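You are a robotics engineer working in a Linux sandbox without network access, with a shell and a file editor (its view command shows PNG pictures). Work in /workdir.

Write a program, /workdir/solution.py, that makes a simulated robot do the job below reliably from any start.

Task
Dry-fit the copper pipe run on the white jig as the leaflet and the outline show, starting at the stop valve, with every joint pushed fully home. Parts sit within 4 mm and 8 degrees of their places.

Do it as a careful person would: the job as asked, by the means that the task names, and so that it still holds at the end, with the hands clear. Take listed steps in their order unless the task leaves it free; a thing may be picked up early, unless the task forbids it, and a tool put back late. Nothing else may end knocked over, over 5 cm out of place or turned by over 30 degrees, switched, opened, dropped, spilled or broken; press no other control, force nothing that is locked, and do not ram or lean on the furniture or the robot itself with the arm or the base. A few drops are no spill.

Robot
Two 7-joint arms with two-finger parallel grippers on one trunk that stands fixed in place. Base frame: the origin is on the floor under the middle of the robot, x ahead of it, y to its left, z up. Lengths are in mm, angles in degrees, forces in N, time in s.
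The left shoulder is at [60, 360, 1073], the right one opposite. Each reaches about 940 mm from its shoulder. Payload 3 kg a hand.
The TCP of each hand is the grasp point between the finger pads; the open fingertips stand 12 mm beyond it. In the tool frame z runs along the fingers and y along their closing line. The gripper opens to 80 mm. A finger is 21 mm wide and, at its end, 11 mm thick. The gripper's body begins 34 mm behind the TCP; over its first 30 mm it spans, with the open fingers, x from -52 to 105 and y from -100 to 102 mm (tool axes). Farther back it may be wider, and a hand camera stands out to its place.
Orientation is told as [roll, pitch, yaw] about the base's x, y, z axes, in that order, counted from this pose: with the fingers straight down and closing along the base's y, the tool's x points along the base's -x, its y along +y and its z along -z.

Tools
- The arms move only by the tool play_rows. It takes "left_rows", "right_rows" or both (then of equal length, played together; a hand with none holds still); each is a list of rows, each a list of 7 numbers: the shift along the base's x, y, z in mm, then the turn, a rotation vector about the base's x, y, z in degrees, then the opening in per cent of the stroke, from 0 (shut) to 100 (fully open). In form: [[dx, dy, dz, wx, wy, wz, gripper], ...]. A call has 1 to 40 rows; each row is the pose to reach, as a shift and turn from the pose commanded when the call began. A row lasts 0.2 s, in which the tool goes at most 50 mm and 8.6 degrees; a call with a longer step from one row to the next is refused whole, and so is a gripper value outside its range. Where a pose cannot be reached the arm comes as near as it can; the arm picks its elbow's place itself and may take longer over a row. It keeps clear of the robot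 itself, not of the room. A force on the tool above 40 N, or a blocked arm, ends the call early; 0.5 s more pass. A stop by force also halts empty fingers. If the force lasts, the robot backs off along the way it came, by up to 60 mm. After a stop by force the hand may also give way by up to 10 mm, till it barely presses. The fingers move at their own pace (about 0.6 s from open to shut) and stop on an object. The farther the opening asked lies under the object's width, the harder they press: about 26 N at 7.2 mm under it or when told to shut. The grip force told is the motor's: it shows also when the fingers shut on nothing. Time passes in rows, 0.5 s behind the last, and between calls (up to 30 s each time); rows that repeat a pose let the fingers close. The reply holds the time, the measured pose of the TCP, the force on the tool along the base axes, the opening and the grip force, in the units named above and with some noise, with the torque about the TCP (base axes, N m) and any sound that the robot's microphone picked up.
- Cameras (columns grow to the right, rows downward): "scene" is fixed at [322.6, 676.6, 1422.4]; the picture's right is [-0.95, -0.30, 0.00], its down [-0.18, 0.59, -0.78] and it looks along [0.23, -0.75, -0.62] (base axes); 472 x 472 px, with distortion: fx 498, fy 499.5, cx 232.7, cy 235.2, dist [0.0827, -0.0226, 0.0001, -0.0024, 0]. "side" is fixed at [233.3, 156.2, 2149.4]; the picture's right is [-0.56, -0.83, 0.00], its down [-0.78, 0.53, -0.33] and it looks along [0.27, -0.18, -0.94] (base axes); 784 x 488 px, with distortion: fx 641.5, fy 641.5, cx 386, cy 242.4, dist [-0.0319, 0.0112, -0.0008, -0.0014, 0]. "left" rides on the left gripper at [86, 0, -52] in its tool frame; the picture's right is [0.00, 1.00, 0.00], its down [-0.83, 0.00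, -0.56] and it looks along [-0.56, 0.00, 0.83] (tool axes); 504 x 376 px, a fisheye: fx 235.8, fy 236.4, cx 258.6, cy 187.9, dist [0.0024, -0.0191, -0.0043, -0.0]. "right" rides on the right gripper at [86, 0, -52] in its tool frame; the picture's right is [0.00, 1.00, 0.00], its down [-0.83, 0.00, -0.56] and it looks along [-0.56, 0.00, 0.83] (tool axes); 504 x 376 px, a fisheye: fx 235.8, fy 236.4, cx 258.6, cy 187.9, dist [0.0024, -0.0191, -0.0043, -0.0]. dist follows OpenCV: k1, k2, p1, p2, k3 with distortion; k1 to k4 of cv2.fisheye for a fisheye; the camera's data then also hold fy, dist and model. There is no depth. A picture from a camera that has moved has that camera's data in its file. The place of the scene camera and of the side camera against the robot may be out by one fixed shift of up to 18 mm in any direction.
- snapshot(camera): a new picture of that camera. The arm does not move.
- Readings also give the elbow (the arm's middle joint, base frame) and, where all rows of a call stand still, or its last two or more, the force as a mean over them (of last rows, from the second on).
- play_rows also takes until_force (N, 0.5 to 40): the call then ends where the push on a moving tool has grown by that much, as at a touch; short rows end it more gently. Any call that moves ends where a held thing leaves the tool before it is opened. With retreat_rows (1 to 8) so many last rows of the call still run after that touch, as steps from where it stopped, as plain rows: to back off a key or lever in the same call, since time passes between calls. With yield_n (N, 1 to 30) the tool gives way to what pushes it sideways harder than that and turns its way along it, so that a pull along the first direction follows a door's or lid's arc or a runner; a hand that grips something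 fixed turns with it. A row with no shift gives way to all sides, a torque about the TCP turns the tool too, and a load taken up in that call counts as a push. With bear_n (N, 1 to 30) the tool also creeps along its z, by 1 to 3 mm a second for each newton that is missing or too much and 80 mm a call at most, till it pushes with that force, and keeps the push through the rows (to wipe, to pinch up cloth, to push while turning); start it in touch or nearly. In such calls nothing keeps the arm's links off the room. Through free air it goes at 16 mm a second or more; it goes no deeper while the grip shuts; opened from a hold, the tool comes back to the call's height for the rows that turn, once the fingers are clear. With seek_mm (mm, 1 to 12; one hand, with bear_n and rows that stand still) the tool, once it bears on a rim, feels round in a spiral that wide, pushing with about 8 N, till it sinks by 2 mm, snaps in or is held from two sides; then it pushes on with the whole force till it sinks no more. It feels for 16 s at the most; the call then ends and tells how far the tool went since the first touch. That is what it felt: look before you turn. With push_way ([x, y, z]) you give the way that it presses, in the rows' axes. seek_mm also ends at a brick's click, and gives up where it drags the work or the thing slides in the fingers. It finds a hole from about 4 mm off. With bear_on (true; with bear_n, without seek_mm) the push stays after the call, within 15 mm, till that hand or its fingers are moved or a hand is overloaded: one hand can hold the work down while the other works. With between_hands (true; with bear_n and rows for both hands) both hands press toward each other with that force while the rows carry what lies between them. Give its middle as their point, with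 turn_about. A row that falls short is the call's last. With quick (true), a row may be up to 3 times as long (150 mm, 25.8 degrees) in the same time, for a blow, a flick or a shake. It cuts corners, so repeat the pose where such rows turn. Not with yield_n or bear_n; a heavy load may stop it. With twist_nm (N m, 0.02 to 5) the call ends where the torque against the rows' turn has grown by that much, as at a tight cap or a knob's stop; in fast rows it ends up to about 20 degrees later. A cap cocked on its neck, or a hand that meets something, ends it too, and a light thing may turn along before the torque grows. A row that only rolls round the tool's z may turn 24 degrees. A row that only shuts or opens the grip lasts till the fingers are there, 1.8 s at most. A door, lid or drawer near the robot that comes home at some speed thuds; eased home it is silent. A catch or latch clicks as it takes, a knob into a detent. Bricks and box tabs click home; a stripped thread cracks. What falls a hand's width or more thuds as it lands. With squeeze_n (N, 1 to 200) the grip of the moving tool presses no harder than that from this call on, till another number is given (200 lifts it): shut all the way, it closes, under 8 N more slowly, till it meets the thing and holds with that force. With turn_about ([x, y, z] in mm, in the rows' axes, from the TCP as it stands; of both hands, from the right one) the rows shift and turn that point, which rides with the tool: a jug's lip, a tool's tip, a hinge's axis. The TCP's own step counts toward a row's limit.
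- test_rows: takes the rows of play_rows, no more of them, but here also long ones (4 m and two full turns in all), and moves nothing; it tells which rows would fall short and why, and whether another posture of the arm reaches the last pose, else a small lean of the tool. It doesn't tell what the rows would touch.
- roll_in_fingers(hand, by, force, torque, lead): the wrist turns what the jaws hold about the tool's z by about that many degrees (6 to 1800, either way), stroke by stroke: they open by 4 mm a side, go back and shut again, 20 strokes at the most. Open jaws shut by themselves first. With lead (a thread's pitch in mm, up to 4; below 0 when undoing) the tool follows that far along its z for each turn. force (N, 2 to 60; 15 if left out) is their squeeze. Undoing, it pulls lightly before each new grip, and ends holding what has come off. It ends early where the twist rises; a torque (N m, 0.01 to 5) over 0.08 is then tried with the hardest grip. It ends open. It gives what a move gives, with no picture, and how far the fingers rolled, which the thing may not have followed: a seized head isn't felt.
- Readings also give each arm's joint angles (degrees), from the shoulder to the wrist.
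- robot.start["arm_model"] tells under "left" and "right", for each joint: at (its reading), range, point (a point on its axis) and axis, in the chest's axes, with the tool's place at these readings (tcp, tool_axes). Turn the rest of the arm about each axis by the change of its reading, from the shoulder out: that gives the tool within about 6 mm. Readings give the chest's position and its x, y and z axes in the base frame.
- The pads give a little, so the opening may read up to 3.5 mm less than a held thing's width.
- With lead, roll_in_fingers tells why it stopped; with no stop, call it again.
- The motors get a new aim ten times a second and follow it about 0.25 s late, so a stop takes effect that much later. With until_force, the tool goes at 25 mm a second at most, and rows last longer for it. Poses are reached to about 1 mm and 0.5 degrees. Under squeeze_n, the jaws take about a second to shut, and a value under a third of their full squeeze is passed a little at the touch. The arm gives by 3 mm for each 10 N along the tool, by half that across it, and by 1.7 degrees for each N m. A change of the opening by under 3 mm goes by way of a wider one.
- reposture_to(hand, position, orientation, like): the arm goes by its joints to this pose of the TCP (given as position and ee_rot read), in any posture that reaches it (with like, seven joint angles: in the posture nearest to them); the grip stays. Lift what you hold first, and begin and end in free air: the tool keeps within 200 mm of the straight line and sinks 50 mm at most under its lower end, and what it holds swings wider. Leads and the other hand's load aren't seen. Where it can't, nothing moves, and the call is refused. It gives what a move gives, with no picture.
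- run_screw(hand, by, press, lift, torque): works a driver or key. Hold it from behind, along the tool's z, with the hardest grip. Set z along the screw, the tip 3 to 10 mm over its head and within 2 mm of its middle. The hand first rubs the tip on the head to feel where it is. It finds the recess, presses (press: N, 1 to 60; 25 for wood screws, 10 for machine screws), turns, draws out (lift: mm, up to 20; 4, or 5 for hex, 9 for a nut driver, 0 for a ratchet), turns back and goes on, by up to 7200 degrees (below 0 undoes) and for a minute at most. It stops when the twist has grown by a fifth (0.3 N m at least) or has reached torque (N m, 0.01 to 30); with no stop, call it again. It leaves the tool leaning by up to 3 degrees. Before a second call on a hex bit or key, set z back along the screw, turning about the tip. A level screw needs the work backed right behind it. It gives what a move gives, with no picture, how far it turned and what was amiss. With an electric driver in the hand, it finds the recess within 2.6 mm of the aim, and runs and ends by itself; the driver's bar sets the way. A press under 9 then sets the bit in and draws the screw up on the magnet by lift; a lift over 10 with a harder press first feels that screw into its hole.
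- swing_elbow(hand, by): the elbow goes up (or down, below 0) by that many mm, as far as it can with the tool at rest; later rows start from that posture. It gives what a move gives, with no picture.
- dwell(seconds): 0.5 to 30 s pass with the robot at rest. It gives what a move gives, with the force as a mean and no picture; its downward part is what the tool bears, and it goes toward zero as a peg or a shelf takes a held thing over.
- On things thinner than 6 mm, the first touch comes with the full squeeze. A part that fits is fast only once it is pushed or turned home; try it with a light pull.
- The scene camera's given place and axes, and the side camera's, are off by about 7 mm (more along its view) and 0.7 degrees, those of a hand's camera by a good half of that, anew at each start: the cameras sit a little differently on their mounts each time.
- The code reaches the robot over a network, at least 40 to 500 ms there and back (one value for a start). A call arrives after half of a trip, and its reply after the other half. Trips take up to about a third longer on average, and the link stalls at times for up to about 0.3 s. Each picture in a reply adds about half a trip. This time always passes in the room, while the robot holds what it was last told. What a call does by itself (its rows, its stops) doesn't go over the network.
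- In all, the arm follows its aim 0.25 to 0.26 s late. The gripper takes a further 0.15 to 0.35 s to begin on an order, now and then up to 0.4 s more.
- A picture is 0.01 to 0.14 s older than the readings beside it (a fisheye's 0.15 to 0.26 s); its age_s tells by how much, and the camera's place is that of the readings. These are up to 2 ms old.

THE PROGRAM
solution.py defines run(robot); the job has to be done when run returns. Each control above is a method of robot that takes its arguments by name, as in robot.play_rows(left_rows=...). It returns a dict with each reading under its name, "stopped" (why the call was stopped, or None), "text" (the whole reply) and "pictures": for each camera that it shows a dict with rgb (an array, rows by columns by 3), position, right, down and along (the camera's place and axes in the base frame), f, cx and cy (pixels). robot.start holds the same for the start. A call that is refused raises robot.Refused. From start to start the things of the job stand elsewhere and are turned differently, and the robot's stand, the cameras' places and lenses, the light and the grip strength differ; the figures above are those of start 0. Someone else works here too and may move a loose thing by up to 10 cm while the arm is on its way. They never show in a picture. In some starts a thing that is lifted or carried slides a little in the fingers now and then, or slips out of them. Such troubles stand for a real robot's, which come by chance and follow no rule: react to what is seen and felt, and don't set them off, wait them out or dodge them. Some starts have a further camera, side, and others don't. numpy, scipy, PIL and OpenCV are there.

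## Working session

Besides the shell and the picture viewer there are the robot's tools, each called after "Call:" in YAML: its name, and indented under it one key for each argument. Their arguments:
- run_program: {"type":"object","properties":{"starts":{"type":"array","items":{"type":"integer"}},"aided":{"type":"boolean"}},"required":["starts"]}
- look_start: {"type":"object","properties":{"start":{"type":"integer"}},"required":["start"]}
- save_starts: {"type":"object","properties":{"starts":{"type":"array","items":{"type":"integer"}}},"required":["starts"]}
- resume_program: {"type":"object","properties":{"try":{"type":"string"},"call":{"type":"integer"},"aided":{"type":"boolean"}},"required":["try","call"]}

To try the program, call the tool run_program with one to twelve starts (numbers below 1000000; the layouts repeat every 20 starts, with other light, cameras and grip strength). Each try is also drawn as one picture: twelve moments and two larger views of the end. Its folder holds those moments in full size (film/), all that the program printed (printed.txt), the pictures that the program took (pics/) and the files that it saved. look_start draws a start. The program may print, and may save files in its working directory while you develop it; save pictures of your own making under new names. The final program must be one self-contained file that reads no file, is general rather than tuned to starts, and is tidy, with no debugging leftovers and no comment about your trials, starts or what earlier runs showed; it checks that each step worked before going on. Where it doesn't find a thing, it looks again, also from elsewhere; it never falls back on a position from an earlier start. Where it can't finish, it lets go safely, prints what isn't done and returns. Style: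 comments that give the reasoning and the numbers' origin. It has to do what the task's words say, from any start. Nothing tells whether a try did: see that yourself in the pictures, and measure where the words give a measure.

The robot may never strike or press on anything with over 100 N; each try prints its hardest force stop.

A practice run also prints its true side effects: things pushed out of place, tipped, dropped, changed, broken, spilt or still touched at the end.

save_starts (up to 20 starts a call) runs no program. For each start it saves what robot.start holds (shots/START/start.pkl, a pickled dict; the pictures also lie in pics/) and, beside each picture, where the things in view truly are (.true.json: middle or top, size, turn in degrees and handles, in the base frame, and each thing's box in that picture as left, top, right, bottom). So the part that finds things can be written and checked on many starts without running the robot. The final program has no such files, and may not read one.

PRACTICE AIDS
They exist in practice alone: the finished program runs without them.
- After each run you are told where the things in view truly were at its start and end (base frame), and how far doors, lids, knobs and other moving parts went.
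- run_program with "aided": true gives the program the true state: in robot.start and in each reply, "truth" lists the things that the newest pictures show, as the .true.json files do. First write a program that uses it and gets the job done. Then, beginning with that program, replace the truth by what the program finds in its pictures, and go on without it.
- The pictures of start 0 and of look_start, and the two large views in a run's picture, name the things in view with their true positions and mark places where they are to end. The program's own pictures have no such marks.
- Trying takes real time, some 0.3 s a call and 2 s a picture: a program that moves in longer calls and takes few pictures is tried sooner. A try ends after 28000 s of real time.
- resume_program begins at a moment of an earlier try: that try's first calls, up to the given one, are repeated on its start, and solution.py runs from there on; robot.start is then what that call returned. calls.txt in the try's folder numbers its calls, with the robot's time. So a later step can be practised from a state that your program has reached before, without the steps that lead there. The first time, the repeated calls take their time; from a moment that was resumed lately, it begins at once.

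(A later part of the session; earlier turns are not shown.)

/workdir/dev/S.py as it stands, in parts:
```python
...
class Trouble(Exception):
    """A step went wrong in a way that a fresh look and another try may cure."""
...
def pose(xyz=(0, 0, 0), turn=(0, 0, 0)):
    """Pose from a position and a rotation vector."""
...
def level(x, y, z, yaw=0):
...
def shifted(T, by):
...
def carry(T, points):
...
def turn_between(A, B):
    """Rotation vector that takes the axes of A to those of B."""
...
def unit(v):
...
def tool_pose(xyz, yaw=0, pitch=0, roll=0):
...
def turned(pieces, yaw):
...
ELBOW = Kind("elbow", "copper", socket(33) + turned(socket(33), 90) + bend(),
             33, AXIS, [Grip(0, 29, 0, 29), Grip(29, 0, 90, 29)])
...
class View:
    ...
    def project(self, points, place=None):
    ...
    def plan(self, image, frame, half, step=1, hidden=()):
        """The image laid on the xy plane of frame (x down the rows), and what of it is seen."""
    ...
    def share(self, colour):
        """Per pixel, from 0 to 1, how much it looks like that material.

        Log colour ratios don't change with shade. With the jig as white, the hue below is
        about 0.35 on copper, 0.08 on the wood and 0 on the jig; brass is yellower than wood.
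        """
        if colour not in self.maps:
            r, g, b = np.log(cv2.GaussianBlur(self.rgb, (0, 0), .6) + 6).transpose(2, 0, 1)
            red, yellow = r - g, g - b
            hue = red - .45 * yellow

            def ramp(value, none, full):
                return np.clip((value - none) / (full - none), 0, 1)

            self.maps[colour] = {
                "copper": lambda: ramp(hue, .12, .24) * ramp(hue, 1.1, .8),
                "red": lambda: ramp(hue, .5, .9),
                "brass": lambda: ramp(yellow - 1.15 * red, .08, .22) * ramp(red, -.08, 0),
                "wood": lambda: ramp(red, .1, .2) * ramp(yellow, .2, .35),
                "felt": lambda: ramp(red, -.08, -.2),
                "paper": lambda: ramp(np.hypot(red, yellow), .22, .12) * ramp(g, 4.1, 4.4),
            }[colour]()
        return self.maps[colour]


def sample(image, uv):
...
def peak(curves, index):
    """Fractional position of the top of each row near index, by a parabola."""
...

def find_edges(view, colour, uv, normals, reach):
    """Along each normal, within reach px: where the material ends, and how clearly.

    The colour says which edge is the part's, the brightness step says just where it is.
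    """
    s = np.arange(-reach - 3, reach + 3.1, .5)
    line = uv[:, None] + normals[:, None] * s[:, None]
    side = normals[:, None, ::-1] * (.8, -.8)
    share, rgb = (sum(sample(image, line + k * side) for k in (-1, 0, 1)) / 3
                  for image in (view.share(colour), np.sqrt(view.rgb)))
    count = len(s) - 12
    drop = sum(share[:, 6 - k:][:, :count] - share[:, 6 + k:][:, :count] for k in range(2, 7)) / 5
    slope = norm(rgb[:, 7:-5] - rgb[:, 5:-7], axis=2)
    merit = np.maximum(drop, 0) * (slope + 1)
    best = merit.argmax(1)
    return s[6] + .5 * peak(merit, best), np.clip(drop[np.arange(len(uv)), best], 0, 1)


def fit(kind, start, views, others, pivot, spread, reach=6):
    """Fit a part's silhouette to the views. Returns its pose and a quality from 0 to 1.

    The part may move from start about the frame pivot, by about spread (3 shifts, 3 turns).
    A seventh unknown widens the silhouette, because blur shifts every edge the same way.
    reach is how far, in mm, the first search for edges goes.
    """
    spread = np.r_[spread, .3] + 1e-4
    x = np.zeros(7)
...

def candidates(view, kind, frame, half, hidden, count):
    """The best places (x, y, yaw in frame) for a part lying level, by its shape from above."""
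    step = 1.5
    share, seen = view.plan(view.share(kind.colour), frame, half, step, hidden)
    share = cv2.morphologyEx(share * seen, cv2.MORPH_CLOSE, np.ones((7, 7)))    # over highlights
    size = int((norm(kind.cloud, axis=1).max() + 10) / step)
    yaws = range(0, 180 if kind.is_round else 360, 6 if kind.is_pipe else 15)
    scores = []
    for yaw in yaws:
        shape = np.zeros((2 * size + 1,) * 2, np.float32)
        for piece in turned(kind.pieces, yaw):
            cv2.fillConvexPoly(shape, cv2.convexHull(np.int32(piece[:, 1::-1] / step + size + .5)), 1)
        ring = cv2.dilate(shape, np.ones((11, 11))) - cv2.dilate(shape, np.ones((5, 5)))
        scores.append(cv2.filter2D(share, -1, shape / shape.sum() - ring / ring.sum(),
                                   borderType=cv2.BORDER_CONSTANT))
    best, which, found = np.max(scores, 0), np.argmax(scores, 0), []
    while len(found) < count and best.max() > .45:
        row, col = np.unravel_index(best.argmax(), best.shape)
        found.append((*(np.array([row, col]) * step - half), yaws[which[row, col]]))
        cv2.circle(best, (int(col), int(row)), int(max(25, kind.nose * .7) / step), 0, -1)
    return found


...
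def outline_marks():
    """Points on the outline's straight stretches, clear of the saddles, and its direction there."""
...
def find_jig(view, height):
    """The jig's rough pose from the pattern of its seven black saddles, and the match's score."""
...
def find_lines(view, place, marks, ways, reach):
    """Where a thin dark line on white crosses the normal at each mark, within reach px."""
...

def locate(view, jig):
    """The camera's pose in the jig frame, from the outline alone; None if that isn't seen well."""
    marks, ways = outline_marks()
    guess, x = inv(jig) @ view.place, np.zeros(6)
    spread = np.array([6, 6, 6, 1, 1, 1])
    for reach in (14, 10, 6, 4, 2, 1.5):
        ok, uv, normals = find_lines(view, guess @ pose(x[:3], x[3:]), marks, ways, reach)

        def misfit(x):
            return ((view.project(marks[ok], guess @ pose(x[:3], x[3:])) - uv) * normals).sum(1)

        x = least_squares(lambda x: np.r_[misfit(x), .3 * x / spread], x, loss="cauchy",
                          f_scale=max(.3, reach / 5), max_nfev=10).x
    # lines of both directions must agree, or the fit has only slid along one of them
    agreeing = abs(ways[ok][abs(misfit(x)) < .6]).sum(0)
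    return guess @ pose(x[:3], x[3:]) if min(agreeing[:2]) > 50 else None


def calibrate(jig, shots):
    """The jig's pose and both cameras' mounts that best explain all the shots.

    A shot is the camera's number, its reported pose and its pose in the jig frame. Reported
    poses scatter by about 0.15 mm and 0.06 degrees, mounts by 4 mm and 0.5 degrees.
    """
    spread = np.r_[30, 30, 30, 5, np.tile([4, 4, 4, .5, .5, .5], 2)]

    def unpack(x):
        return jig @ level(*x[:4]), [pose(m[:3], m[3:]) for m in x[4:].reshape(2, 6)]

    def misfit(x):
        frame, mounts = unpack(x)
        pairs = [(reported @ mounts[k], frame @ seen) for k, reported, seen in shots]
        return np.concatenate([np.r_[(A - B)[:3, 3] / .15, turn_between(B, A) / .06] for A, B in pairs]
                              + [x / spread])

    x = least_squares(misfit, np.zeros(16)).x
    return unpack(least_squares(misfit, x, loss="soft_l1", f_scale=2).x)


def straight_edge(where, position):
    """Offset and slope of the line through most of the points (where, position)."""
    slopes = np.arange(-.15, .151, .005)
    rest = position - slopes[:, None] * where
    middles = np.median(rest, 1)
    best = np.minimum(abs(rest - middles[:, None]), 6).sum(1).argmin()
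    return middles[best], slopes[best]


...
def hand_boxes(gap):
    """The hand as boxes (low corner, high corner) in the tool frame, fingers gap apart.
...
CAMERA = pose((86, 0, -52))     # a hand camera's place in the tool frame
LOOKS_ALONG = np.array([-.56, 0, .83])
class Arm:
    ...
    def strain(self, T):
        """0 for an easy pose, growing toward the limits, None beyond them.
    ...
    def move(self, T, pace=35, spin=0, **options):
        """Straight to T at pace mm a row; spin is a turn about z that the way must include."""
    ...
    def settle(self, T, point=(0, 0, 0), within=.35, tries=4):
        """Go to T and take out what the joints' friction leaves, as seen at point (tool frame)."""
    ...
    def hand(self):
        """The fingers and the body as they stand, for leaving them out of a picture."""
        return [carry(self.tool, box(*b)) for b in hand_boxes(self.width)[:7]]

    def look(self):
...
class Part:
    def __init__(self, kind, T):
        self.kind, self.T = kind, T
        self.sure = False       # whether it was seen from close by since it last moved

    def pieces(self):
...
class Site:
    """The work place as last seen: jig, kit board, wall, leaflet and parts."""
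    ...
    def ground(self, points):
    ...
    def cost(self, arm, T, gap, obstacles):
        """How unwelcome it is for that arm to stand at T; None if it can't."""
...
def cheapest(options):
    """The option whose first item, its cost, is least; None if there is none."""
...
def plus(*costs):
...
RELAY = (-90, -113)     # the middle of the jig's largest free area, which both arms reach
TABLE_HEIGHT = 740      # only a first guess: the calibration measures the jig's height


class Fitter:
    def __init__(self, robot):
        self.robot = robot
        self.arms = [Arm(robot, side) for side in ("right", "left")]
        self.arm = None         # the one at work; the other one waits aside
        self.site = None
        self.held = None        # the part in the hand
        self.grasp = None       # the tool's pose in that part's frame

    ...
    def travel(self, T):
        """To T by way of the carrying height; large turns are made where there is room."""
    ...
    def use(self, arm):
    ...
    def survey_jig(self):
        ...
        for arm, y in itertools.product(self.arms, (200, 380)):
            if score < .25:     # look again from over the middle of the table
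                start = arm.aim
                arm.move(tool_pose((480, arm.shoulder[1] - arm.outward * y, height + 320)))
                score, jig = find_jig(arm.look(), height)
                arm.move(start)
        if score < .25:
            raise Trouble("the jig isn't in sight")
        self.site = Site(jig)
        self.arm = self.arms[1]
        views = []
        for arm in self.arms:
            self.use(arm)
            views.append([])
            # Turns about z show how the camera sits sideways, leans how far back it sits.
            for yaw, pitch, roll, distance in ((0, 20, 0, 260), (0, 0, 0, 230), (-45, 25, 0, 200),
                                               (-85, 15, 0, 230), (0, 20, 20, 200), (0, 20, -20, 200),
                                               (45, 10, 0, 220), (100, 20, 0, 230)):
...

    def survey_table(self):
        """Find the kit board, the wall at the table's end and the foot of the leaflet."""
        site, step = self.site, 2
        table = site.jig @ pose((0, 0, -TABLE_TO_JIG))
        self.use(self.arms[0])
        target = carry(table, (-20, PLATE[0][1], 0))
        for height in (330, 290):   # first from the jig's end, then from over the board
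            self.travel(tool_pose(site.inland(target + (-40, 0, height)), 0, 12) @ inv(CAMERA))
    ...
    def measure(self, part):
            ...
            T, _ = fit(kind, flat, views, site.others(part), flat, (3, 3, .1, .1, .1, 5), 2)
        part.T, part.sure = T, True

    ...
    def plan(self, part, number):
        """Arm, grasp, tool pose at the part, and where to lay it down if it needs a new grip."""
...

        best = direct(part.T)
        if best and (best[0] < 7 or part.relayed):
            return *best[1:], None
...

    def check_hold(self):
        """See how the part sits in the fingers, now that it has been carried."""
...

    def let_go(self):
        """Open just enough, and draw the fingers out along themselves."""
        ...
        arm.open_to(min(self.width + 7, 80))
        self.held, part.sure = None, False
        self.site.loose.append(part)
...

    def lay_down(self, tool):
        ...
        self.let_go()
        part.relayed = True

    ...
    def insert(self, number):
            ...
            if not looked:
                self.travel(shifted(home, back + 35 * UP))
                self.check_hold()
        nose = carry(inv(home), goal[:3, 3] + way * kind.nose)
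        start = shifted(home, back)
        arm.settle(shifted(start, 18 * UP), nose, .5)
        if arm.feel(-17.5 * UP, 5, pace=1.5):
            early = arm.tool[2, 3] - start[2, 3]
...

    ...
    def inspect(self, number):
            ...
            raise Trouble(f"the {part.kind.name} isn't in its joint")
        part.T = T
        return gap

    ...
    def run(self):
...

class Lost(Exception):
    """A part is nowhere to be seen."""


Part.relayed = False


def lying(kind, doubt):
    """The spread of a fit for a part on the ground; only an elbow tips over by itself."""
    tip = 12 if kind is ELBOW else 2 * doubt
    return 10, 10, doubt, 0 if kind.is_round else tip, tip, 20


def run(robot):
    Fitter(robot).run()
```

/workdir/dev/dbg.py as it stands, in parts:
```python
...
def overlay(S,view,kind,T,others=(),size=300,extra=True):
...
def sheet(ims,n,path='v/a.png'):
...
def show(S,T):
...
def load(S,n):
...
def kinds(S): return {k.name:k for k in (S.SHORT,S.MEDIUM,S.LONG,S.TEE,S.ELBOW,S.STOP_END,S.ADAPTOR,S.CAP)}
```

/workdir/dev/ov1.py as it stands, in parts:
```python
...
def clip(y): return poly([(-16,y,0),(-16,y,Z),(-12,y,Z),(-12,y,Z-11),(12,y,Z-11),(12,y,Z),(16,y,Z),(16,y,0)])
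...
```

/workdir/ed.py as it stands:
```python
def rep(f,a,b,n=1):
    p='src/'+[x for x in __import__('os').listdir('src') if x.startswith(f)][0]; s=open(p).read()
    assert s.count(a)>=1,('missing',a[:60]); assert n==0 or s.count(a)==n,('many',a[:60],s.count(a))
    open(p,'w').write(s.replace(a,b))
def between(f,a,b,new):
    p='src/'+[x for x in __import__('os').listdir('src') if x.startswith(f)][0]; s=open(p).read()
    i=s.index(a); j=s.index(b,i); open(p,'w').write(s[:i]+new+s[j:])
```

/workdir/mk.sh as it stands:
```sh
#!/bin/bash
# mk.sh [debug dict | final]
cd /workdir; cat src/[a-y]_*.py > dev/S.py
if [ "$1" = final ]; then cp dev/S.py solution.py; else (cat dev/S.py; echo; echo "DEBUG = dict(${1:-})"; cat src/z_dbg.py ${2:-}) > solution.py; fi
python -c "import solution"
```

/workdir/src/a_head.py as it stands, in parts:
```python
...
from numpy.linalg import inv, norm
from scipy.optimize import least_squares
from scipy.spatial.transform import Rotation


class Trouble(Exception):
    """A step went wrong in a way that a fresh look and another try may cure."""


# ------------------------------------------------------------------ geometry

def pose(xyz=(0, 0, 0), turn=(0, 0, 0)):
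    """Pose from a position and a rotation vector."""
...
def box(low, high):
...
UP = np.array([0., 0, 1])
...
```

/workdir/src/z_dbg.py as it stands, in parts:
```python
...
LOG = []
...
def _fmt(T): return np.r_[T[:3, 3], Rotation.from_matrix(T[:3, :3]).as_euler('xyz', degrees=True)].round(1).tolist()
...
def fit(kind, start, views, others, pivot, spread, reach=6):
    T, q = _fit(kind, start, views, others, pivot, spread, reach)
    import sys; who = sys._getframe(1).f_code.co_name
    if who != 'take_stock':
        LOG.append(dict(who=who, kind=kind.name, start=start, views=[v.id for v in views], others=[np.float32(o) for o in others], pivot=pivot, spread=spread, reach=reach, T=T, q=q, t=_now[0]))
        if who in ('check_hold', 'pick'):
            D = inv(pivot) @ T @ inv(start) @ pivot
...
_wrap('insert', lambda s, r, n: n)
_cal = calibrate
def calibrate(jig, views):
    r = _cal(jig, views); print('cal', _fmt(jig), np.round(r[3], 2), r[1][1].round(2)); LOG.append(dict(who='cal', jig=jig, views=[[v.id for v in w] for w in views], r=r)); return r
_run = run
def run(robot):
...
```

```bash
cd /workdir; python - <<'E'
from ed import *
between('d','def locate(view','def straight_edge','''def locate(view, jig):
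    """The camera's pose in the jig frame by the outline alone, with its covariance.

    None if the outline isn't seen well.
    """
    marks, ways = outline_marks()
    guess, x = inv(jig) @ view.place, np.zeros(6)
    spread = np.array([6, 6, 6, 1, 1, 1])
    for reach in (14, 10, 6, 4, 2, 1.5):
        ok, uv, normals = find_lines(view, guess @ pose(x[:3], x[3:]), marks, ways, reach)

        def misfit(x):
            return ((view.project(marks[ok], guess @ pose(x[:3], x[3:])) - uv) * normals).sum(1)

        solved = least_squares(lambda x: np.r_[misfit(x), .5 * x / spread], x, loss="cauchy",
                               f_scale=max(.3, reach / 5), max_nfev=10)
        x = solved.x
    # Lines of both directions must agree, or the fit has only slid along one of them.
    if min(abs(ways[ok][abs(misfit(x)) < .6]).sum(0)[:2]) > 40:
        return guess @ pose(x[:3], x[3:]), .5 ** 2 * inv(solved.jac.T @ solved.jac)


def calibrate(jig, shots):
    """The jig's pose and both cameras' mounts that best explain all the shots.

    A shot is the camera's number, its reported pose and what locate found. Reported poses
    scatter by about 0.15 mm and 0.05 degrees, the mounts by 4 mm and 0.5 degrees.
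    """
    spread = np.r_[30, 30, 30, 5, np.tile([4, 4, 4, .5, .5, .5], 2)]
    scatter = np.diag(np.repeat([.15, .05], 3) ** 2)
    weights = [inv(np.linalg.cholesky(doubt + scatter)) for *_, doubt in shots]

    def unpack(x):
        return jig @ level(*x[:4]), [pose(m[:3], m[3:]) for m in x[4:].reshape(2, 6)]

    def misfit(x):
        frame, mounts = unpack(x)
        errors = [inv(frame @ seen) @ reported @ mounts[k] for k, reported, seen, _ in shots]
        return np.concatenate([W @ np.r_[E[:3, 3], turn_between(np.eye(4), E)]
                               for W, E in zip(weights, errors)] + [x / spread])

    x = least_squares(misfit, np.zeros(16)).x
    return unpack(least_squares(misfit, x, loss="soft_l1", f_scale=2).x)


''')
E
./mk.sh; cat > dev/cal3.py <<'E'
import sys;sys.path.insert(0,'dev')
import S,time; from dbg import *
np.set_printoptions(precision=2,suppress=True,linewidth=200)
for n in sys.argv[1:]:
    V,L=load(S,n); c=L[0]; t=time.time()
    shots=[(k,V[i].reported,*S.locate(V[i],c['jig'])) for k,w in enumerate(c['views']) for i in w]
    jig,m=S.calibrate(c['jig'],shots); print(show(S,jig),[show(S,a) for a in m],time.time()-t)
    r=[]
    for k,rep,s,cov in shots:
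        A,B=rep@m[k],jig@s; eye=B[:3,3]; t=eye+B[:3,2]*(752-eye[2])/B[2,2]
        r.append(np.r_[S.carry(A@S.inv(B),t)-t,S.turn_between(B,A),np.sqrt(np.diag(cov))])
    r=np.array(r);print(r if n==sys.argv[1] else '',r.std(0))
E
python dev/cal3.py 012 011 010; python - <<'E'
import json,glob
for s in (4,0):
    d=json.load(open(sorted(glob.glob(f'/workdir/shots/{s}/pics/*scene*.true.json'))[0]))
    print(str(d)[:100]); 
    for t in (d if isinstance(d,list) else d.get('things',[])):
        if 'jig' in str(t) or 'valve' in str(t): print(t)
E
```

```text
[512.29, 111.61, 751.6, 0.0, 0.0, 0.11] [[3.27, 1.59, 4.43, -0.02, 0.43, -0.06], [-4.29, 0.84, -1.56, -0.33, 0.05, -0.59]] 3.02341890335083
[[ 0.17  0.06 -0.05 -0.02  0.02  0.03  0.63  0.57  0.17  0.11  0.12  0.03]
 [ 0.02  0.06 -0.18 -0.03  0.2  -0.05  0.52  0.38  0.15  0.1   0.11  0.04]
 [ 0.04  0.12  0.09  0.1   0.04  0.01  0.29  0.41  0.12  0.1   0.06  0.03]
 [-0.04  0.13  0.09  0.11 -0.11  0.05  0.36  0.24  0.11  0.06  0.08  0.03]
 [-0.08  0.12  0.06 -0.11  0.04 -0.07  0.36  0.19  0.1   0.05  0.08  0.03]
 [ 0.2  -0.1  -0.24  0.19 -0.11  0.01  0.29  0.38  0.13  0.08  0.07  0.03]
 [ 0.36 -0.05 -0.03  0.17  0.    0.01  0.42  0.43  0.13  0.09  0.09  0.04]
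 [ 0.01  0.11 -0.58 -0.03 -0.02  0.02  0.67  0.49  0.27  0.09  0.13  0.04]
 [ 0.08 -0.15  0.11 -0.06  0.04 -0.05  0.46  0.39  0.19  0.08  0.09  0.04]
 [-0.24  0.24  0.26  0.06  0.01  0.    0.37  0.3   0.13  0.07  0.09  0.03]
 [ 0.01 -0.21  0.16  0.11 -0.04  0.06  0.34  0.22  0.13  0.05  0.08  0.03]
 [-0.4  -0.   -0.11 -0.05 -0.02 -0.07  0.29  0.25  0.14  0.06  0.07  0.03]
 [-0.06 -0.22 -0.22 -0.09 -0.   -0.03  0.28  0.36  0.17  0.08  0.06  0.03]
 [-0.17 -0.19 -0.11 -0.04 -0.15  0.01  0.38  0.36  0.18  0.07  0.09  0.04]] [0.18 0.14 0.2  0.09 0.08 0.04 0.12 0.1  0.04 0.02 0.02 0.  ]
[512.41, 111.67, 751.7, 0.0, 0.0, 0.07] [[3.39, 1.63, 4.25, -0.01, 0.39, -0.03], [-4.2, 0.88, -1.69, -0.33, 0.06, -0.55]] 2.861096143722534
 [0.19 0.17 0.27 0.14 0.07 0.05 0.23 0.09 0.05 0.02 0.04 0.  ]
{'time_s': 0.0, 'things': [{'name': 'medium copper pipe', 'centre': [602.0, -353.0, 765.0], 'size': 
{'time_s': 0.0, 'things': [{'name': 'medium copper pipe', 'centre': [726.0, -328.0, 765.0], 'size': Traceback (most recent call last):
  File "/workdir/dev/cal3.py", line 5, in <module>
    V,L=load(S,n); c=L[0]; t=time.time()
        ~~~~^^^^^
  File "/workdir/dev/dbg.py", line 20, in load
    d=sorted(glob.glob(f'runs/{n}*'))[-1]; V,L=pickle.load(open(d+'/log.pkl','rb'))
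                                                           ~~~~^^^^^^^^^^^^^^^^^^^
FileNotFoundError: [Errno 2] No such file or directory: 'runs/010_start0/log.pkl'
```

```bash
cd /workdir; python - <<'E'
from ed import *
between('h','        self.site = Site(jig)\n        self.arm = self.arms[1]','    def survey_table','''        self.site, self.arm = Site(jig), self.arms[1]
        shots, colours = [], ([], [])
        for k, arm in enumerate(self.arms):
            self.use(arm)
            for x, y, yaw, pitch, roll, distance in CALIBRATION:
                T = tool_pose(carry(self.site.jig, (x, y, 0)), -arm.outward * yaw, pitch, roll)
                T = T @ pose(-distance * LOOKS_ALONG) @ inv(CAMERA)
                for _ in range(5):
                    if arm.strain(T) is None:
                        T = shifted(T, 30 * unit((arm.shoulder - T[:3, 3]) * (1, 1, .3)))
                if arm.strain(T) is None:
                    continue
                self.travel(T)
                view = arm.look()
                if not shots and (closer := find_jig(view, height))[0] > .25:
                    self.site = Site(closer[1])
                if found := locate(view, self.site.jig):
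                    shots.append((k, view.reported, *found))
                    colour, seen = view.plan(view.data["rgb"], self.site.jig @ pose((*RELAY, 0)), 50, 4)
                    colours[k].append(colour[seen].astype(float))
            if len(colours[k]) < 4:
                raise Trouble("the outline doesn't match the pictures")
        jig, mounts = calibrate(self.site.jig, shots)
        self.site = Site(jig)
        for arm, mount, colour in zip(self.arms, mounts, map(np.vstack, colours)):
            colour = colour[(colour.max(1) < 250) & (colour.min(1) > 60)]
            arm.mount, arm.white = mount, np.median(colour / colour[:, 1:2], 0)

''')
rep('h','''TABLE_HEIGHT = 740      # only a first guess: the calibration measures the jig's height
''','''TABLE_HEIGHT = 740      # only a first guess: the calibration measures the jig's height
# Views of the outline: target x and y, the hand's yaw, pitch and roll, distance. Turns show how
# a camera sits sideways, leans how far back it sits, targets far apart how the jig is turned.
CALIBRATION = [(-30, -100, 0, 20, 0, 260), (0, -210, 0, 0, 0, 190), (-50, -215, -45, 25, 0, 175),
               (-20, -110, -75, 15, 0, 200), (60, -110, 0, 20, 20, 175), (-70, -10, 0, 20, -20, 175),
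               (20, 0, 45, 10, 0, 190), (-40, -30, 100, 20, 0, 200), (-40, -200, 90, 10, 0, 190)]
''')
between('z','_cal = calibrate','_run = run','''_cal = calibrate
def calibrate(jig, shots):
    r = _cal(jig, shots); print('cal', _fmt(jig), [s[0] for s in shots]); LOG.append(dict(who='cal', jig=jig, shots=shots, r=r)); return r
''')
E
./mk.sh; python dev/sf.py 012 4; python - <<'E'
import sys;sys.path.insert(0,'dev')
import S; from dbg import *
ims=[]
for n in ('011','012'):
    V,L=load(S,n); e=[e for e in L if e['who']=='check_hold'][0]; v=V[e['views'][0]]
    ims.append(cv2.resize(v.data['rgb'],None,fx=1.5,fy=1.5,interpolation=cv2.INTER_CUBIC))
sheet(ims,2,'v/b.png')
E
```

```text
4 check_hold medium pipe [514.73, 151.55, 797.47, 0.17, 5.55, 88.9] 0.68 rel [-0.67, -0.09, -0.12, 0.04, 5.65, 0.72]
```

View /workdir/v/a.png

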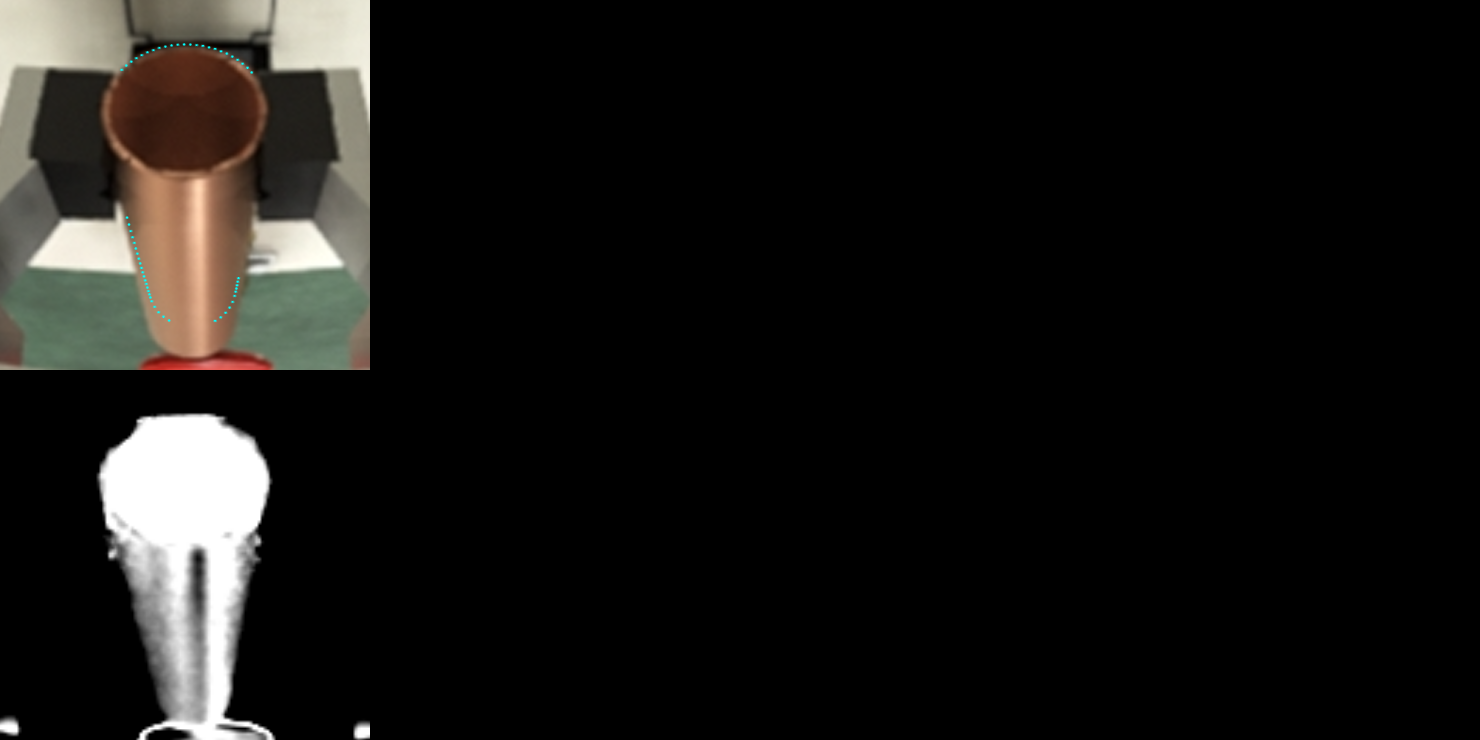

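View /workdir/v/b.png

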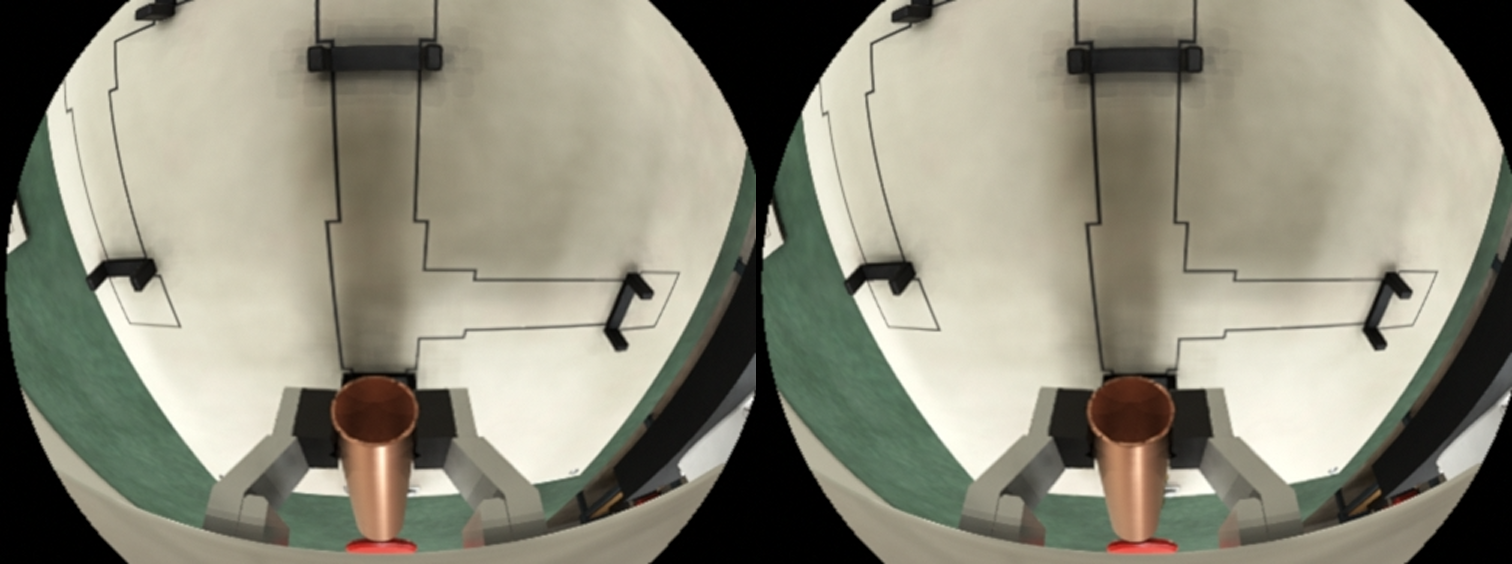

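```bash
cd /workdir; cat dev/t3.py; python dev/t3.py | tail -20; python - <<'E'
from ed import *
between('c','def find_edges','def fit(','''def find_edges(view, colour, uv, normals, reach):
    """Along each normal, within reach px: where the material ends, and how clearly.

    The colour says which edge is the part's, the brightness step says just where it is.
    Metal mirrors its surroundings at the very edge, so the colour is read up to 5 px inside.
    """
    s = np.arange(-reach - 5, reach + 3.1, .5)
    line = uv[:, None] + normals[:, None] * s[:, None]
    side = normals[:, None, ::-1] * (.8, -.8)
    share, rgb = (sum(sample(image, line + k * side) for k in (-1, 0, 1)) / 3
                  for image in (view.share(colour), np.sqrt(view.rgb)))

    def at(values, k):      # k half pixels outward of each place that the edge may have
        return values[:, 10 + k:len(s) - 6 + k]

    inside = np.max([at(share, -k) + at(share, -k - 2) for k in (2, 5, 8)], 0) / 2
    drop = inside - np.mean([at(share, k) for k in range(2, 7)], 0)
    merit = np.maximum(drop, 0) * (norm(at(rgb, 1) - at(rgb, -1), axis=2) + .3)
    best = merit.argmax(1)
    return s[10] + .5 * peak(merit, best), np.clip(drop[np.arange(len(uv)), best], 0, 1)


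''')
rep('e','''        return [carry(self.tool, box(*b)) for b in hand_boxes(self.width)[:7]]''',
'''        boxes = hand_boxes(self.width)[:7]
        boxes[6, 1, 2] -= 5     # the body's edge is rounded, so the camera sees a little farther
        return [carry(self.tool, box(*b)) for b in boxes]''')
E
./mk.sh; python dev/t3.py | tail -20
```

```text
import sys;sys.path.insert(0,'dev')
import S,pickle,time; from dbg import *
P=pickle.load(open('runs/004_start0/pics.pkl','rb')); x=pickle.load(open('dev/x0.pkl','rb'))
def hand(r,h):
    T=S.tool_pose(r[h+'_position'],*r[h+'_ee_rot'][::-1]); w=r[h+'_width']/2
    f=np.vstack([S.box((-10.5,w,-8),(10.5,w+12,12)),S.box((-11,w+5,-34),(11,w+27,-25))])
    return [S.carry(T,p) for p in (f,f*(1,-1,1),S.box((-31,-101,-90),(31,101,-34)))]
mount=S.pose(x[10:13],x[13:16])
for i in range(16,25):
    v=S.View(P[i]['pic'],mount); im,ok=v.plan(v.rgb,S.level(662-90,161-110,752),30); m=np.median(im[ok],0); print(m,(m/m[1]).round(3))
white=m/m[1]
V={i:S.View(P[i]['pic'],mount,white,hand(P[i]['r'],'right')) for i in range(25,41)}
ims=[]
for kind,T,ids in ((S.TEE,S.level(615-9.25,-210,768.5,-90),(25,26)),(S.ELBOW,S.level(532-9.25,-309+9.25,768.5,-90),(27,28)),(S.STOP_END,S.level(614,-394,768,180),(29,30)),(S.ADAPTOR,S.level(539,-394,768.5,180),(31,32)),(S.CAP,S.level(533,-460,767,0),(33,34)),(S.LONG,S.level(726,-278,765,0),(35,36))):
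    T0=T@S.pose((3,-2,0),(0,0,6))
    for use in (ids[:1],ids[1:],ids):
        t=time.time(); F,q=S.fit(kind,T0,[V[i] for i in use],[],T0,(10,10,.3 if len(use)==1 else 3,0 if kind.is_round else 1 if len(use)==1 else 10,1 if len(use)==1 else 10,15))
        print(kind.name,use,show(S,F),round(q,2),round(time.time()-t,2))
    ims+=[overlay(S,V[i],kind,F,size=250) for i in ids]
sheet(ims,6)
[236.25    219.30078 194.     ] [1.077 1.    0.885]
[200.02734 183.      161.0127 ] [1.093 1.    0.88 ]
tee (25,) [606.19, -211.04, 768.52, -0.17, -0.07, -90.07] 0.89 0.08
tee (26,) [606.2, -210.88, 768.79, 0.35, 0.49, -89.68] 0.89 0.06
tee (25, 26) [606.16, -210.94, 768.82, 0.55, 0.19, -90.0] 0.88 0.09
elbow (27,) [522.98, -300.65, 768.54, -0.39, 0.39, -89.79] 0.94 0.07
elbow (28,) [523.17, -300.89, 768.61, 0.6, 0.12, -89.43] 0.92 0.07
elbow (27, 28) [522.87, -300.72, 769.2, -0.07, 0.59, -89.75] 0.93 0.11
stop end (29,) [613.98, -394.61, 768.05, -0.02, 0.45, 179.6] 0.82 0.05
stop end (30,) [614.74, -394.64, 768.04, 0.02, -0.33, 177.89] 0.8 0.04
stop end (29, 30) [613.91, -394.71, 768.83, 0.1, -1.66, 179.32] 0.78 0.06
adaptor (31,) [539.64, -395.22, 768.36, 0.03, -0.59, -179.33] 0.57 0.05
adaptor (32,) [538.2, -395.02, 768.49, 0.04, -0.81, -179.69] 0.65 0.04
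adaptor (31, 32) [539.38, -395.15, 766.95, 0.2, -3.62, 179.8] 0.63 0.06
thread cap (33,) [533.68, -459.86, 767.05, 0.02, -0.39, 0.27] 0.72 0.03
thread cap (34,) [532.53, -459.52, 767.07, -0.02, 0.31, -0.38] 0.94 0.03
thread cap (33, 34) [533.66, -459.97, 765.61, -0.09, 1.62, -0.11] 0.79 0.05
long pipe (35,) [726.27, -279.8, 765.32, 0.04, -0.84, -0.01] 0.83 0.05
long pipe (36,) [725.57, -279.66, 765.22, -0.01, 0.19, -0.22] 0.97 0.04
long pipe (35, 36) [725.88, -279.83, 765.04, 0.01, -0.1, -0.19] 0.89 0.06
[236.25    219.30078 194.     ] [1.077 1.    0.885]
[200.02734 183.      161.0127 ] [1.093 1.    0.88 ]
tee (25,) [606.19, -211.03, 768.52, -0.12, -0.06, -90.12] 0.86 0.06
tee (26,) [606.2, -210.83, 768.85, 0.24, 0.46, -89.71] 0.86 0.05
tee (25, 26) [606.15, -210.89, 768.88, 0.61, 0.12, -90.06] 0.87 0.09
elbow (27,) [522.99, -300.63, 768.56, -0.35, 0.38, -89.9] 0.93 0.05
elbow (28,) [523.17, -300.85, 768.64, 0.57, 0.27, -89.45] 0.9 0.05
elbow (27, 28) [522.89, -300.67, 769.29, -0.21, 0.9, -89.86] 0.91 0.09
stop end (29,) [613.95, -394.68, 768.06, -0.02, 0.29, 179.42] 0.81 0.03
stop end (30,) [614.81, -394.48, 768.03, 0.01, -0.19, 176.85] 0.75 0.03
stop end (29, 30) [613.98, -394.67, 768.85, 0.16, -2.58, 178.73] 0.78 0.06
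adaptor (31,) [539.48, -395.14, 768.4, 0.04, -0.77, -179.58] 0.65 0.04
adaptor (32,) [538.49, -394.9, 768.5, 0.07, -1.12, 179.03] 0.7 0.04
adaptor (31, 32) [539.16, -395.07, 768.27, 0.13, -2.34, 179.88] 0.74 0.07
thread cap (33,) [533.4, -459.9, 767.09, -0.01, 0.16, -0.25] 0.82 0.04
thread cap (34,) [532.47, -459.46, 767.11, -0.01, 0.28, 0.21] 0.89 0.03
thread cap (33, 34) [533.48, -459.95, 765.89, -0.09, 1.72, -0.27] 0.87 0.05
long pipe (35,) [726.3, -279.81, 765.33, 0.05, -1.03, 0.05] 0.84 0.04
long pipe (36,) [725.68, -279.71, 765.19, 0.0, -0.03, -0.15] 0.97 0.04
long pipe (35, 36) [725.93, -279.82, 765.11, 0.02, -0.31, -0.12] 0.89 0.07
```

```bash
cd /workdir; cat > dev/t6.py <<'E'
import sys;sys.path.insert(0,'dev')
import S; from dbg import *
K=kinds(S); ims=[]
for n in ('011','012'):
    V,L=load(S,n)
    for i,e in enumerate(L):
        if e['who']!='check_hold': continue
        v=V[e['views'][0]]; tool=e['pivot']; b=S.carry(S.inv(tool),v.hand[6]); b[b[:,2]>-40,2]-=5; v.hand[6]=S.carry(tool,b); k=K[e['kind']]
        for d in ((0,0,0,0,0,0),(3,0,0,0,0,0),(0,0,2,0,0,0),(0,0,0,0,4,0),(0,0,0,0,-4,0),(-3,0,-2,0,3,0),(0,0,0,0,8,0)):
            st=tool@S.pose(d[:3],d[3:])@S.inv(tool)@e['start']
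            T,q=S.fit(k,st,[v],e['others'],e['pivot'],e['spread'],e['reach'])
            print(n,d,round(float(q),2),'rel',show(S,S.inv(e['pivot'])@T@S.inv(e['start'])@e['pivot']),(S.carry(T,(48,0,0))-S.carry(e['start'],(48,0,0))).round(2))
            if d[4]==0 and d[0]==0 and d[2]==0: ims.append(overlay(S,v,k,T,e['others'],size=370))
sheet(ims,2)
E
python dev/t6.py
```

```text
011 (0, 0, 0, 0, 0, 0) 0.92 rel [-0.09, 0.07, 0.47, 0.0, 0.53, 0.03] [-0.02  0.05 -1.28]
011 (3, 0, 0, 0, 0, 0) 0.92 rel [0.79, 0.12, -0.3, 0.0, 1.15, 0.01] [-0.1  -0.88 -1.45]
011 (0, 0, 2, 0, 0, 0) 0.88 rel [-1.14, 0.11, 1.25, -0.0, -0.67, 0.07] [ 0.    1.17 -0.24]
011 (0, 0, 0, 0, 4, 0) 0.83 rel [0.35, 0.07, 0.01, -0.0, 3.66, 0.07] [ 0.04 -0.75 -5.56]
011 (0, 0, 0, 0, -4, 0) 0.83 rel [-0.51, 0.11, 0.91, -0.0, -2.54, -0.04] [-0.17  0.57  2.95]
011 (-3, 0, -2, 0, 3, 0) 0.96 rel [0.32, 0.05, 0.06, 0.0, 3.42, 0.06] [ 0.04 -0.67 -5.24]
011 (0, 0, 0, 0, 8, 0) 0.92 rel [0.41, 0.08, -0.09, -0.0, 7.36, 0.09] [  0.05  -1.56 -11.03]
012 (0, 0, 0, 0, 0, 0) 0.8 rel [-0.39, -0.2, 0.77, -0.01, -1.0, 0.67] [1.23 0.42 0.74]
012 (3, 0, 0, 0, 0, 0) 0.82 rel [0.11, -0.18, 0.38, -0.0, -0.78, 0.67] [ 1.2  -0.08  0.81]
012 (0, 0, 2, 0, 0, 0) 0.83 rel [-0.97, -0.27, 1.29, -0.01, -1.23, 0.63] [1.23 1.   0.57]
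012 (0, 0, 0, 0, 4, 0) 0.8 rel [-0.38, -0.25, 0.73, -0.03, -0.94, 0.63] [1.22 0.41 0.69]
012 (0, 0, 0, 0, -4, 0) 0.79 rel [-0.51, -0.21, 0.93, 0.02, -1.12, 0.66] [1.22 0.54 0.77]
012 (-3, 0, -2, 0, 3, 0) 0.8 rel [-0.34, -0.26, 0.68, -0.02, -0.9, 0.63] [1.22 0.37 0.68]
012 (0, 0, 0, 0, 8, 0) 0.8 rel [-0.01, -0.17, 0.35, -0.05, -0.69, 0.69] [1.22 0.03 0.69]
```

View /workdir/v/a.png

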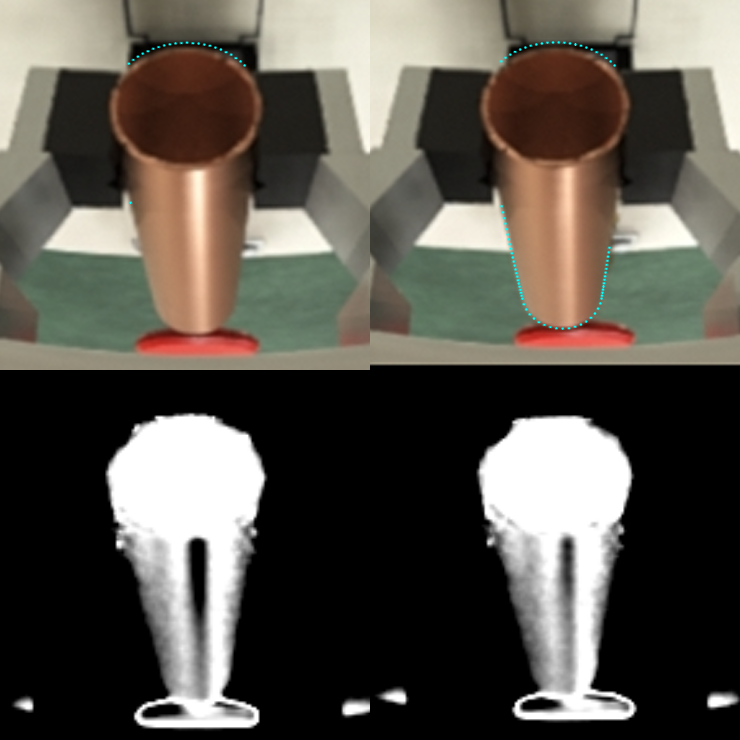

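```bash
cd /workdir; python - <<'E'
from ed import *
rep('a','from scipy.optimize import least_squares\n','from scipy.optimize import least_squares\nfrom scipy.spatial import cKDTree\n')
rep('a','''cure."""
''','''cure."""


class Lost(Exception):
    """A part is nowhere to be seen."""
''')
rep('c','''                "copper": lambda: ramp(hue, .12, .24) * ramp(hue, 1.1, .8),
                "red": lambda: ramp(hue, .5, .9),''','''                "copper": lambda: ramp(hue, .12, .24) * ramp(hue, 1.1, .8) * ramp(r, 3.6, 4),
                "red": lambda: ramp(hue, .5, .9) * ramp(r, 3.6, 4),''')
rep('c','''brass is yellower than wood.
''','''brass is yellower than wood.
        Nearly black pixels (saddles, finger pads) have no hue to speak of.
''')
rep('f','''        self.sure = False       # whether it was seen from close by since it last moved
''','''        self.relays = 0         # how often it was laid down for a new grip
''')
rep('h','        part.T, part.sure = T, True','        part.T = T')
rep('h','        self.held, part.sure = None, False','        self.held = None')
rep('h','part.relayed = True','part.relays += 1')
rep('h','or part.relayed)','or part.relays)')
rep('h','''class Lost(Exception):
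    """A part is nowhere to be seen."""


Part.relayed = False


''','')
between('h','def lying(','def run(robot)','')
rep('c','def candidates(','''def lying(kind, doubt):
    """The spread of a fit for a part on the ground; only an elbow tips over by itself."""
    tip = 12 if kind is ELBOW else 2 * doubt
    return 10, 10, doubt, 0 if kind.is_round else tip, tip, 20


def candidates(''')
between('h','    def check_hold(self)','    def let_go','''    def check_grip(self):
        if self.arm.width < self.width - 6:
            raise Trouble(f"the {self.held.kind.name} has left the fingers")

    def check_hold(self, near):
        """See how the part sits in the fingers, close to that pose but against a plain ground."""
        arm, part, site = self.arm, self.held, self.site
        kind, obstacles = part.kind, site.obstacles()
        tree = cKDTree(obstacles[:, :3])

        def clutter(T):
            eye, cloud = (T @ CAMERA)[:3, 3], carry(T @ inv(self.grasp), kind.cloud[::5])
            behind = eye + (cloud - eye) * np.arange(1.2, 3, .04)[:, None, None]
            return (tree.query(behind, distance_upper_bound=6)[0] < 6).any(0).mean()

        places = [shifted(near, (x, y, 10)) for x, y in itertools.product((0, -35, 35, -65), (0, -35, 35))]
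        place = cheapest((plus(site.cost(arm, T, self.width, obstacles + (0, 0, 0, 3)), 8 * clutter(T),
                               norm(T[:3, 3] - near[:3, 3]) / 80), T) for T in places)
        self.travel(place[1] if place else near)
        view = arm.look()
        self.check_grip()
        part.T = arm.tool @ inv(self.grasp)
        others = site.others(part)
        # The pads fix it across the fingers; it can slide and swing between them.
        spread = (5, .4, 4, 0 if kind.is_round else 4, 6, .5 if kind.is_pipe else 3)
        T, quality = max((fit(kind, arm.tool @ pose(turn=(0, swing, 0)) @ inv(self.grasp), [view], others,
                              arm.tool, spread, 6) for swing in (0, -9, 9)), key=lambda f: f[1])
        unmoved = fit(kind, part.T, [view], others, arm.tool, np.divide(spread, 20), 1)[1]
        moved = norm(carry(T, kind.cloud) - carry(part.T, kind.cloud), axis=1).max()
        print("   hold", round(quality, 2), round(unmoved, 2), round(moved, 1), _fmt(inv(arm.tool) @ T @ self.grasp))
        if max(quality, unmoved) < .45:
            raise Trouble(f"the {kind.name} has shifted in the fingers")
        # The grasp itself is known to 0.5 mm, so it is only given up for a clearly better fit.
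        if moved > 1.2 and quality > unmoved + .08:
            part.T, self.grasp = T, inv(T) @ arm.tool

''')
rep('h','''                self.travel(shifted(home, back + 35 * UP))
                self.check_hold()
''','''                self.check_hold(shifted(home, back + 35 * UP))
''')
rep('h','''        arm.settle(shifted(start, 18 * UP), nose, .5)
''','''        arm.move(shifted(start, 40 * UP), still=0)
        arm.settle(shifted(start, 18 * UP), nose, .5)
''')
rep('z',"if who in ('check_hold', 'pick'):","if who in ('pick',):")
rep('z',"import sys; who = sys._getframe(1).f_code.co_name","import sys; who = sys._getframe(1).f_code.co_name\n    if who == '<genexpr>': who = 'check_hold'")
E
./mk.sh
```

```text
(no output)
```

Call:
run_program:
  starts: [4]

```text
start 4: the program ran to its end; ended at 457 s after 300 calls; force stops 0; side effects: cr board is still touched; picture: runs/013_start4/film.png
truly, at the start (base frame, mm): medium copper pipe middle [602.0, -353.0, 765.0], turned -93.0 degrees; beaded copper tee middle [497.0, -231.0, 769.0], turned -93.0 degrees; medium copper pipe middle [609.0, -203.0, 765.0], turned -93.0 degrees; beaded copper tee middle [414.0, -227.0, 769.0], turned -93.0 degrees; short copper pipe middle [596.0, -503.0, 765.0], turned -93.0 degrees; beaded copper elbow middle [492.0, -330.0, 769.0], turned -93.0 degrees; long copper pipe middle [598.0, -453.0, 765.0], turned -93.0 degrees; copper stop end middle [487.0, -414.0, 769.0], turned -93.0 degrees; short copper pipe middle [607.0, -253.0, 765.0], turned -93.0 degrees; beaded copper elbow middle [409.0, -326.0, 769.0], turned -93.0 degrees; long copper pipe middle [604.0, -303.0, 765.0], turned -93.0 degrees; copper stop end middle [484.0, -480.0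, 769.0], turned -93.0 degrees; short copper pipe middle [600.0, -403.0, 765.0], turned -93.0 degrees; brass tap adaptor middle [413.0, -411.0, 768.0], turned -93.0 degrees; thread cap middle [404.0, -477.0, 767.0], turned -93.0 degrees; copper kit board middle [514.0, -349.0, 750.0], turned -93.0 degrees
truly, at the end (base frame, mm): medium copper pipe middle [513.0, 50.0, 766.0], turned 0.0 degrees; beaded copper tee middle [522.0, -11.0, 767.0], turned -90.0 degrees; medium copper pipe middle [512.0, 172.0, 766.0], turned 0.0 degrees; beaded copper tee middle [503.0, 111.0, 767.0], turned 90.0 degrees; short copper pipe middle [596.0, -503.0, 765.0], turned -93.0 degrees; beaded copper elbow middle [492.0, -330.0, 769.0], turned -93.0 degrees; long copper pipe middle [598.0, -453.0, 765.0], turned -93.0 degrees; copper stop end middle [487.0, -414.0, 769.0], turned -93.0 degrees; short copper pipe middle [607.0, -254.0, 765.0], turned -93.0 degrees; beaded copper elbow middle [409.0, -326.0, 769.0], turned -93.0 degrees; long copper pipe middle [604.0, -303.0, 765.0], turned -93.0 degrees; short copper pipe middle [600.0, -403.0, 765.0], turned -93.0 degrees; brass tap adaptor middle [413.0, -411.0, 768.0], turned -93.0 degrees; copper kit board middle [514.0, -349.0, 750.0], turned -93.0 degrees; pipe run leaflet middle [809.0, -132.0, 873.0], turned -88.0 degrees
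 2
   seen 2 0.85 [ 0.5   0.38 -0.01] [ 0.1 -0.   1. ]
214s measure [1] ('tee', [405.3, -226.7, 768.2, 0.0, -0.0, -92.6], np.float32(0.85), 12)
214s plan [0] (3, 'right', [-0.0, 29.0, 3.4, 0.0, -0.0, 90.0], 'at', [434.3, -228.0, 771.6, -0.0, -0.0, -2.6], 'relay', False)
   fit pick 13 0.87 [-0.7, -0.1, 0.0, 0.0, 0.0, 0.2]
234s pick [0] 28.7
   hold 0.75 0.77 1.7 [1.0, 0.1, -1.2, 0.5, -0.9, 0.1]
   in [ 1.872e+01 -8.000e-02 -1.000e-02] 0
269s insert [0] 3
   seen 3 0.49 [-1.94  0.23  0.04] [0.1 0.  0.1]
284s measure [1] ('medium pipe', [602.9, -353.2, 764.8, 0.0, -0.0, -2.6], np.float32(0.9), 22)
284s plan [1] (4, 'right', [-39.0, 0.0, 3.4, 0.0, -0.0, 0.0], 'at', [564.0, -351.5, 768.2, 0.0, -0.0, -2.6], 'relay', False)
   fit pick 23 0.99 [0.1, 0.2, -0.0, 0.0, 0.0, -0.0]
306s pick [0] 20.6
   hold 1.0 0.45 2.3 [-1.5, -0.4, -0.4, -0.0, -0.5, 0.5]
   touched 0.29
   blocked [3.49 0.99 0.96] (np.float64(0.0), np.float64(0.0))
   in [22.18  1.51 -0.25] 0
346s insert [0] 4
   seen 4 0.86 [ 2.56 -1.   -0.04] [ 0. -0.  2.]
360s measure [1] ('tee', [488.0, -230.2, 768.2, 0.0, 0.0, -92.5], np.float32(0.82), 32)
360s plan [0] (5, 'right', [-0.0, 29.0, 3.4, 0.0, -0.0, 90.0], 'at', [516.9, -231.5, 771.6, 0.0, -0.0, -2.5], 'relay', False)
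   fit pick 33 0.85 [-0.2, 0.3, -0.0, -0.0, 0.0, -0.0]
378s pick [0] 28.9
   hold 0.79 0.72 0.8 [-0.4, 0.2, 0.3, 0.0, 0.9, 0.1]
   blocked [3.38 0.07 0.54] (np.float64(0.0), np.float64(0.0))
   blocked [ 1.68 -0.14  0.29] (np.float64(0.0), np.float64(-0.5))
   in [19.36  1.1   0.28] 0
422s insert [0] 5
   seen 5 0.71 [ 0.95 -0.62  0.09] [-0.1 -0.1  0.1]
440s measure [1] ('short pipe', [606.7, -253.0, 764.8, -0.0, -0.0, -2.6], np.float32(0.83), 42)
440s plan [2] (6, 'right', [-29.0, 0.0, 3.4, 0.0, -0.0, 0.0], 'at', [577.8, -251.7, 768.2, -0.0, -0.0, -2.6], 'relay', False)
   fit pick 43 0.96 [0.6, -0.0, -0.0, 0.0, 0.0, -0.1]
Trouble('the fingers closed to 30 mm on the short pipe') [('run', 1427), ('fit_part', 1405), ('g', 1471), ('pick', 1208)]
time: 456.7
left_position: [379.7, 559.7, 1031.5]
left_ee_rot: [-0.1, -0.1, -0.1]
left_force: [0.3, 0.0, -1.8]
left_mean force: [-0.26, -0.12, 0.06]
left_ft_torque: [0.02, 0.0, 0.01]
left_width: 80.0
left_finger_force: 0.1
left_joint angles: [-10.0, -29.5, -21.6, 152.3, -12.4, 56.0, -22.1]
left_elbow: [-34.4, 377.0, 1389.7]
right_position: [577.3, -252.2, 767.9]
right_ee_rot: [0.0, 0.0, -2.8]
right_force: [-0.1, 1.0, 1.2]
right_mean force: [0.01, 0.32, 0.17]
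right_ft_torque: [-0.16, -0.01, -0.09
```

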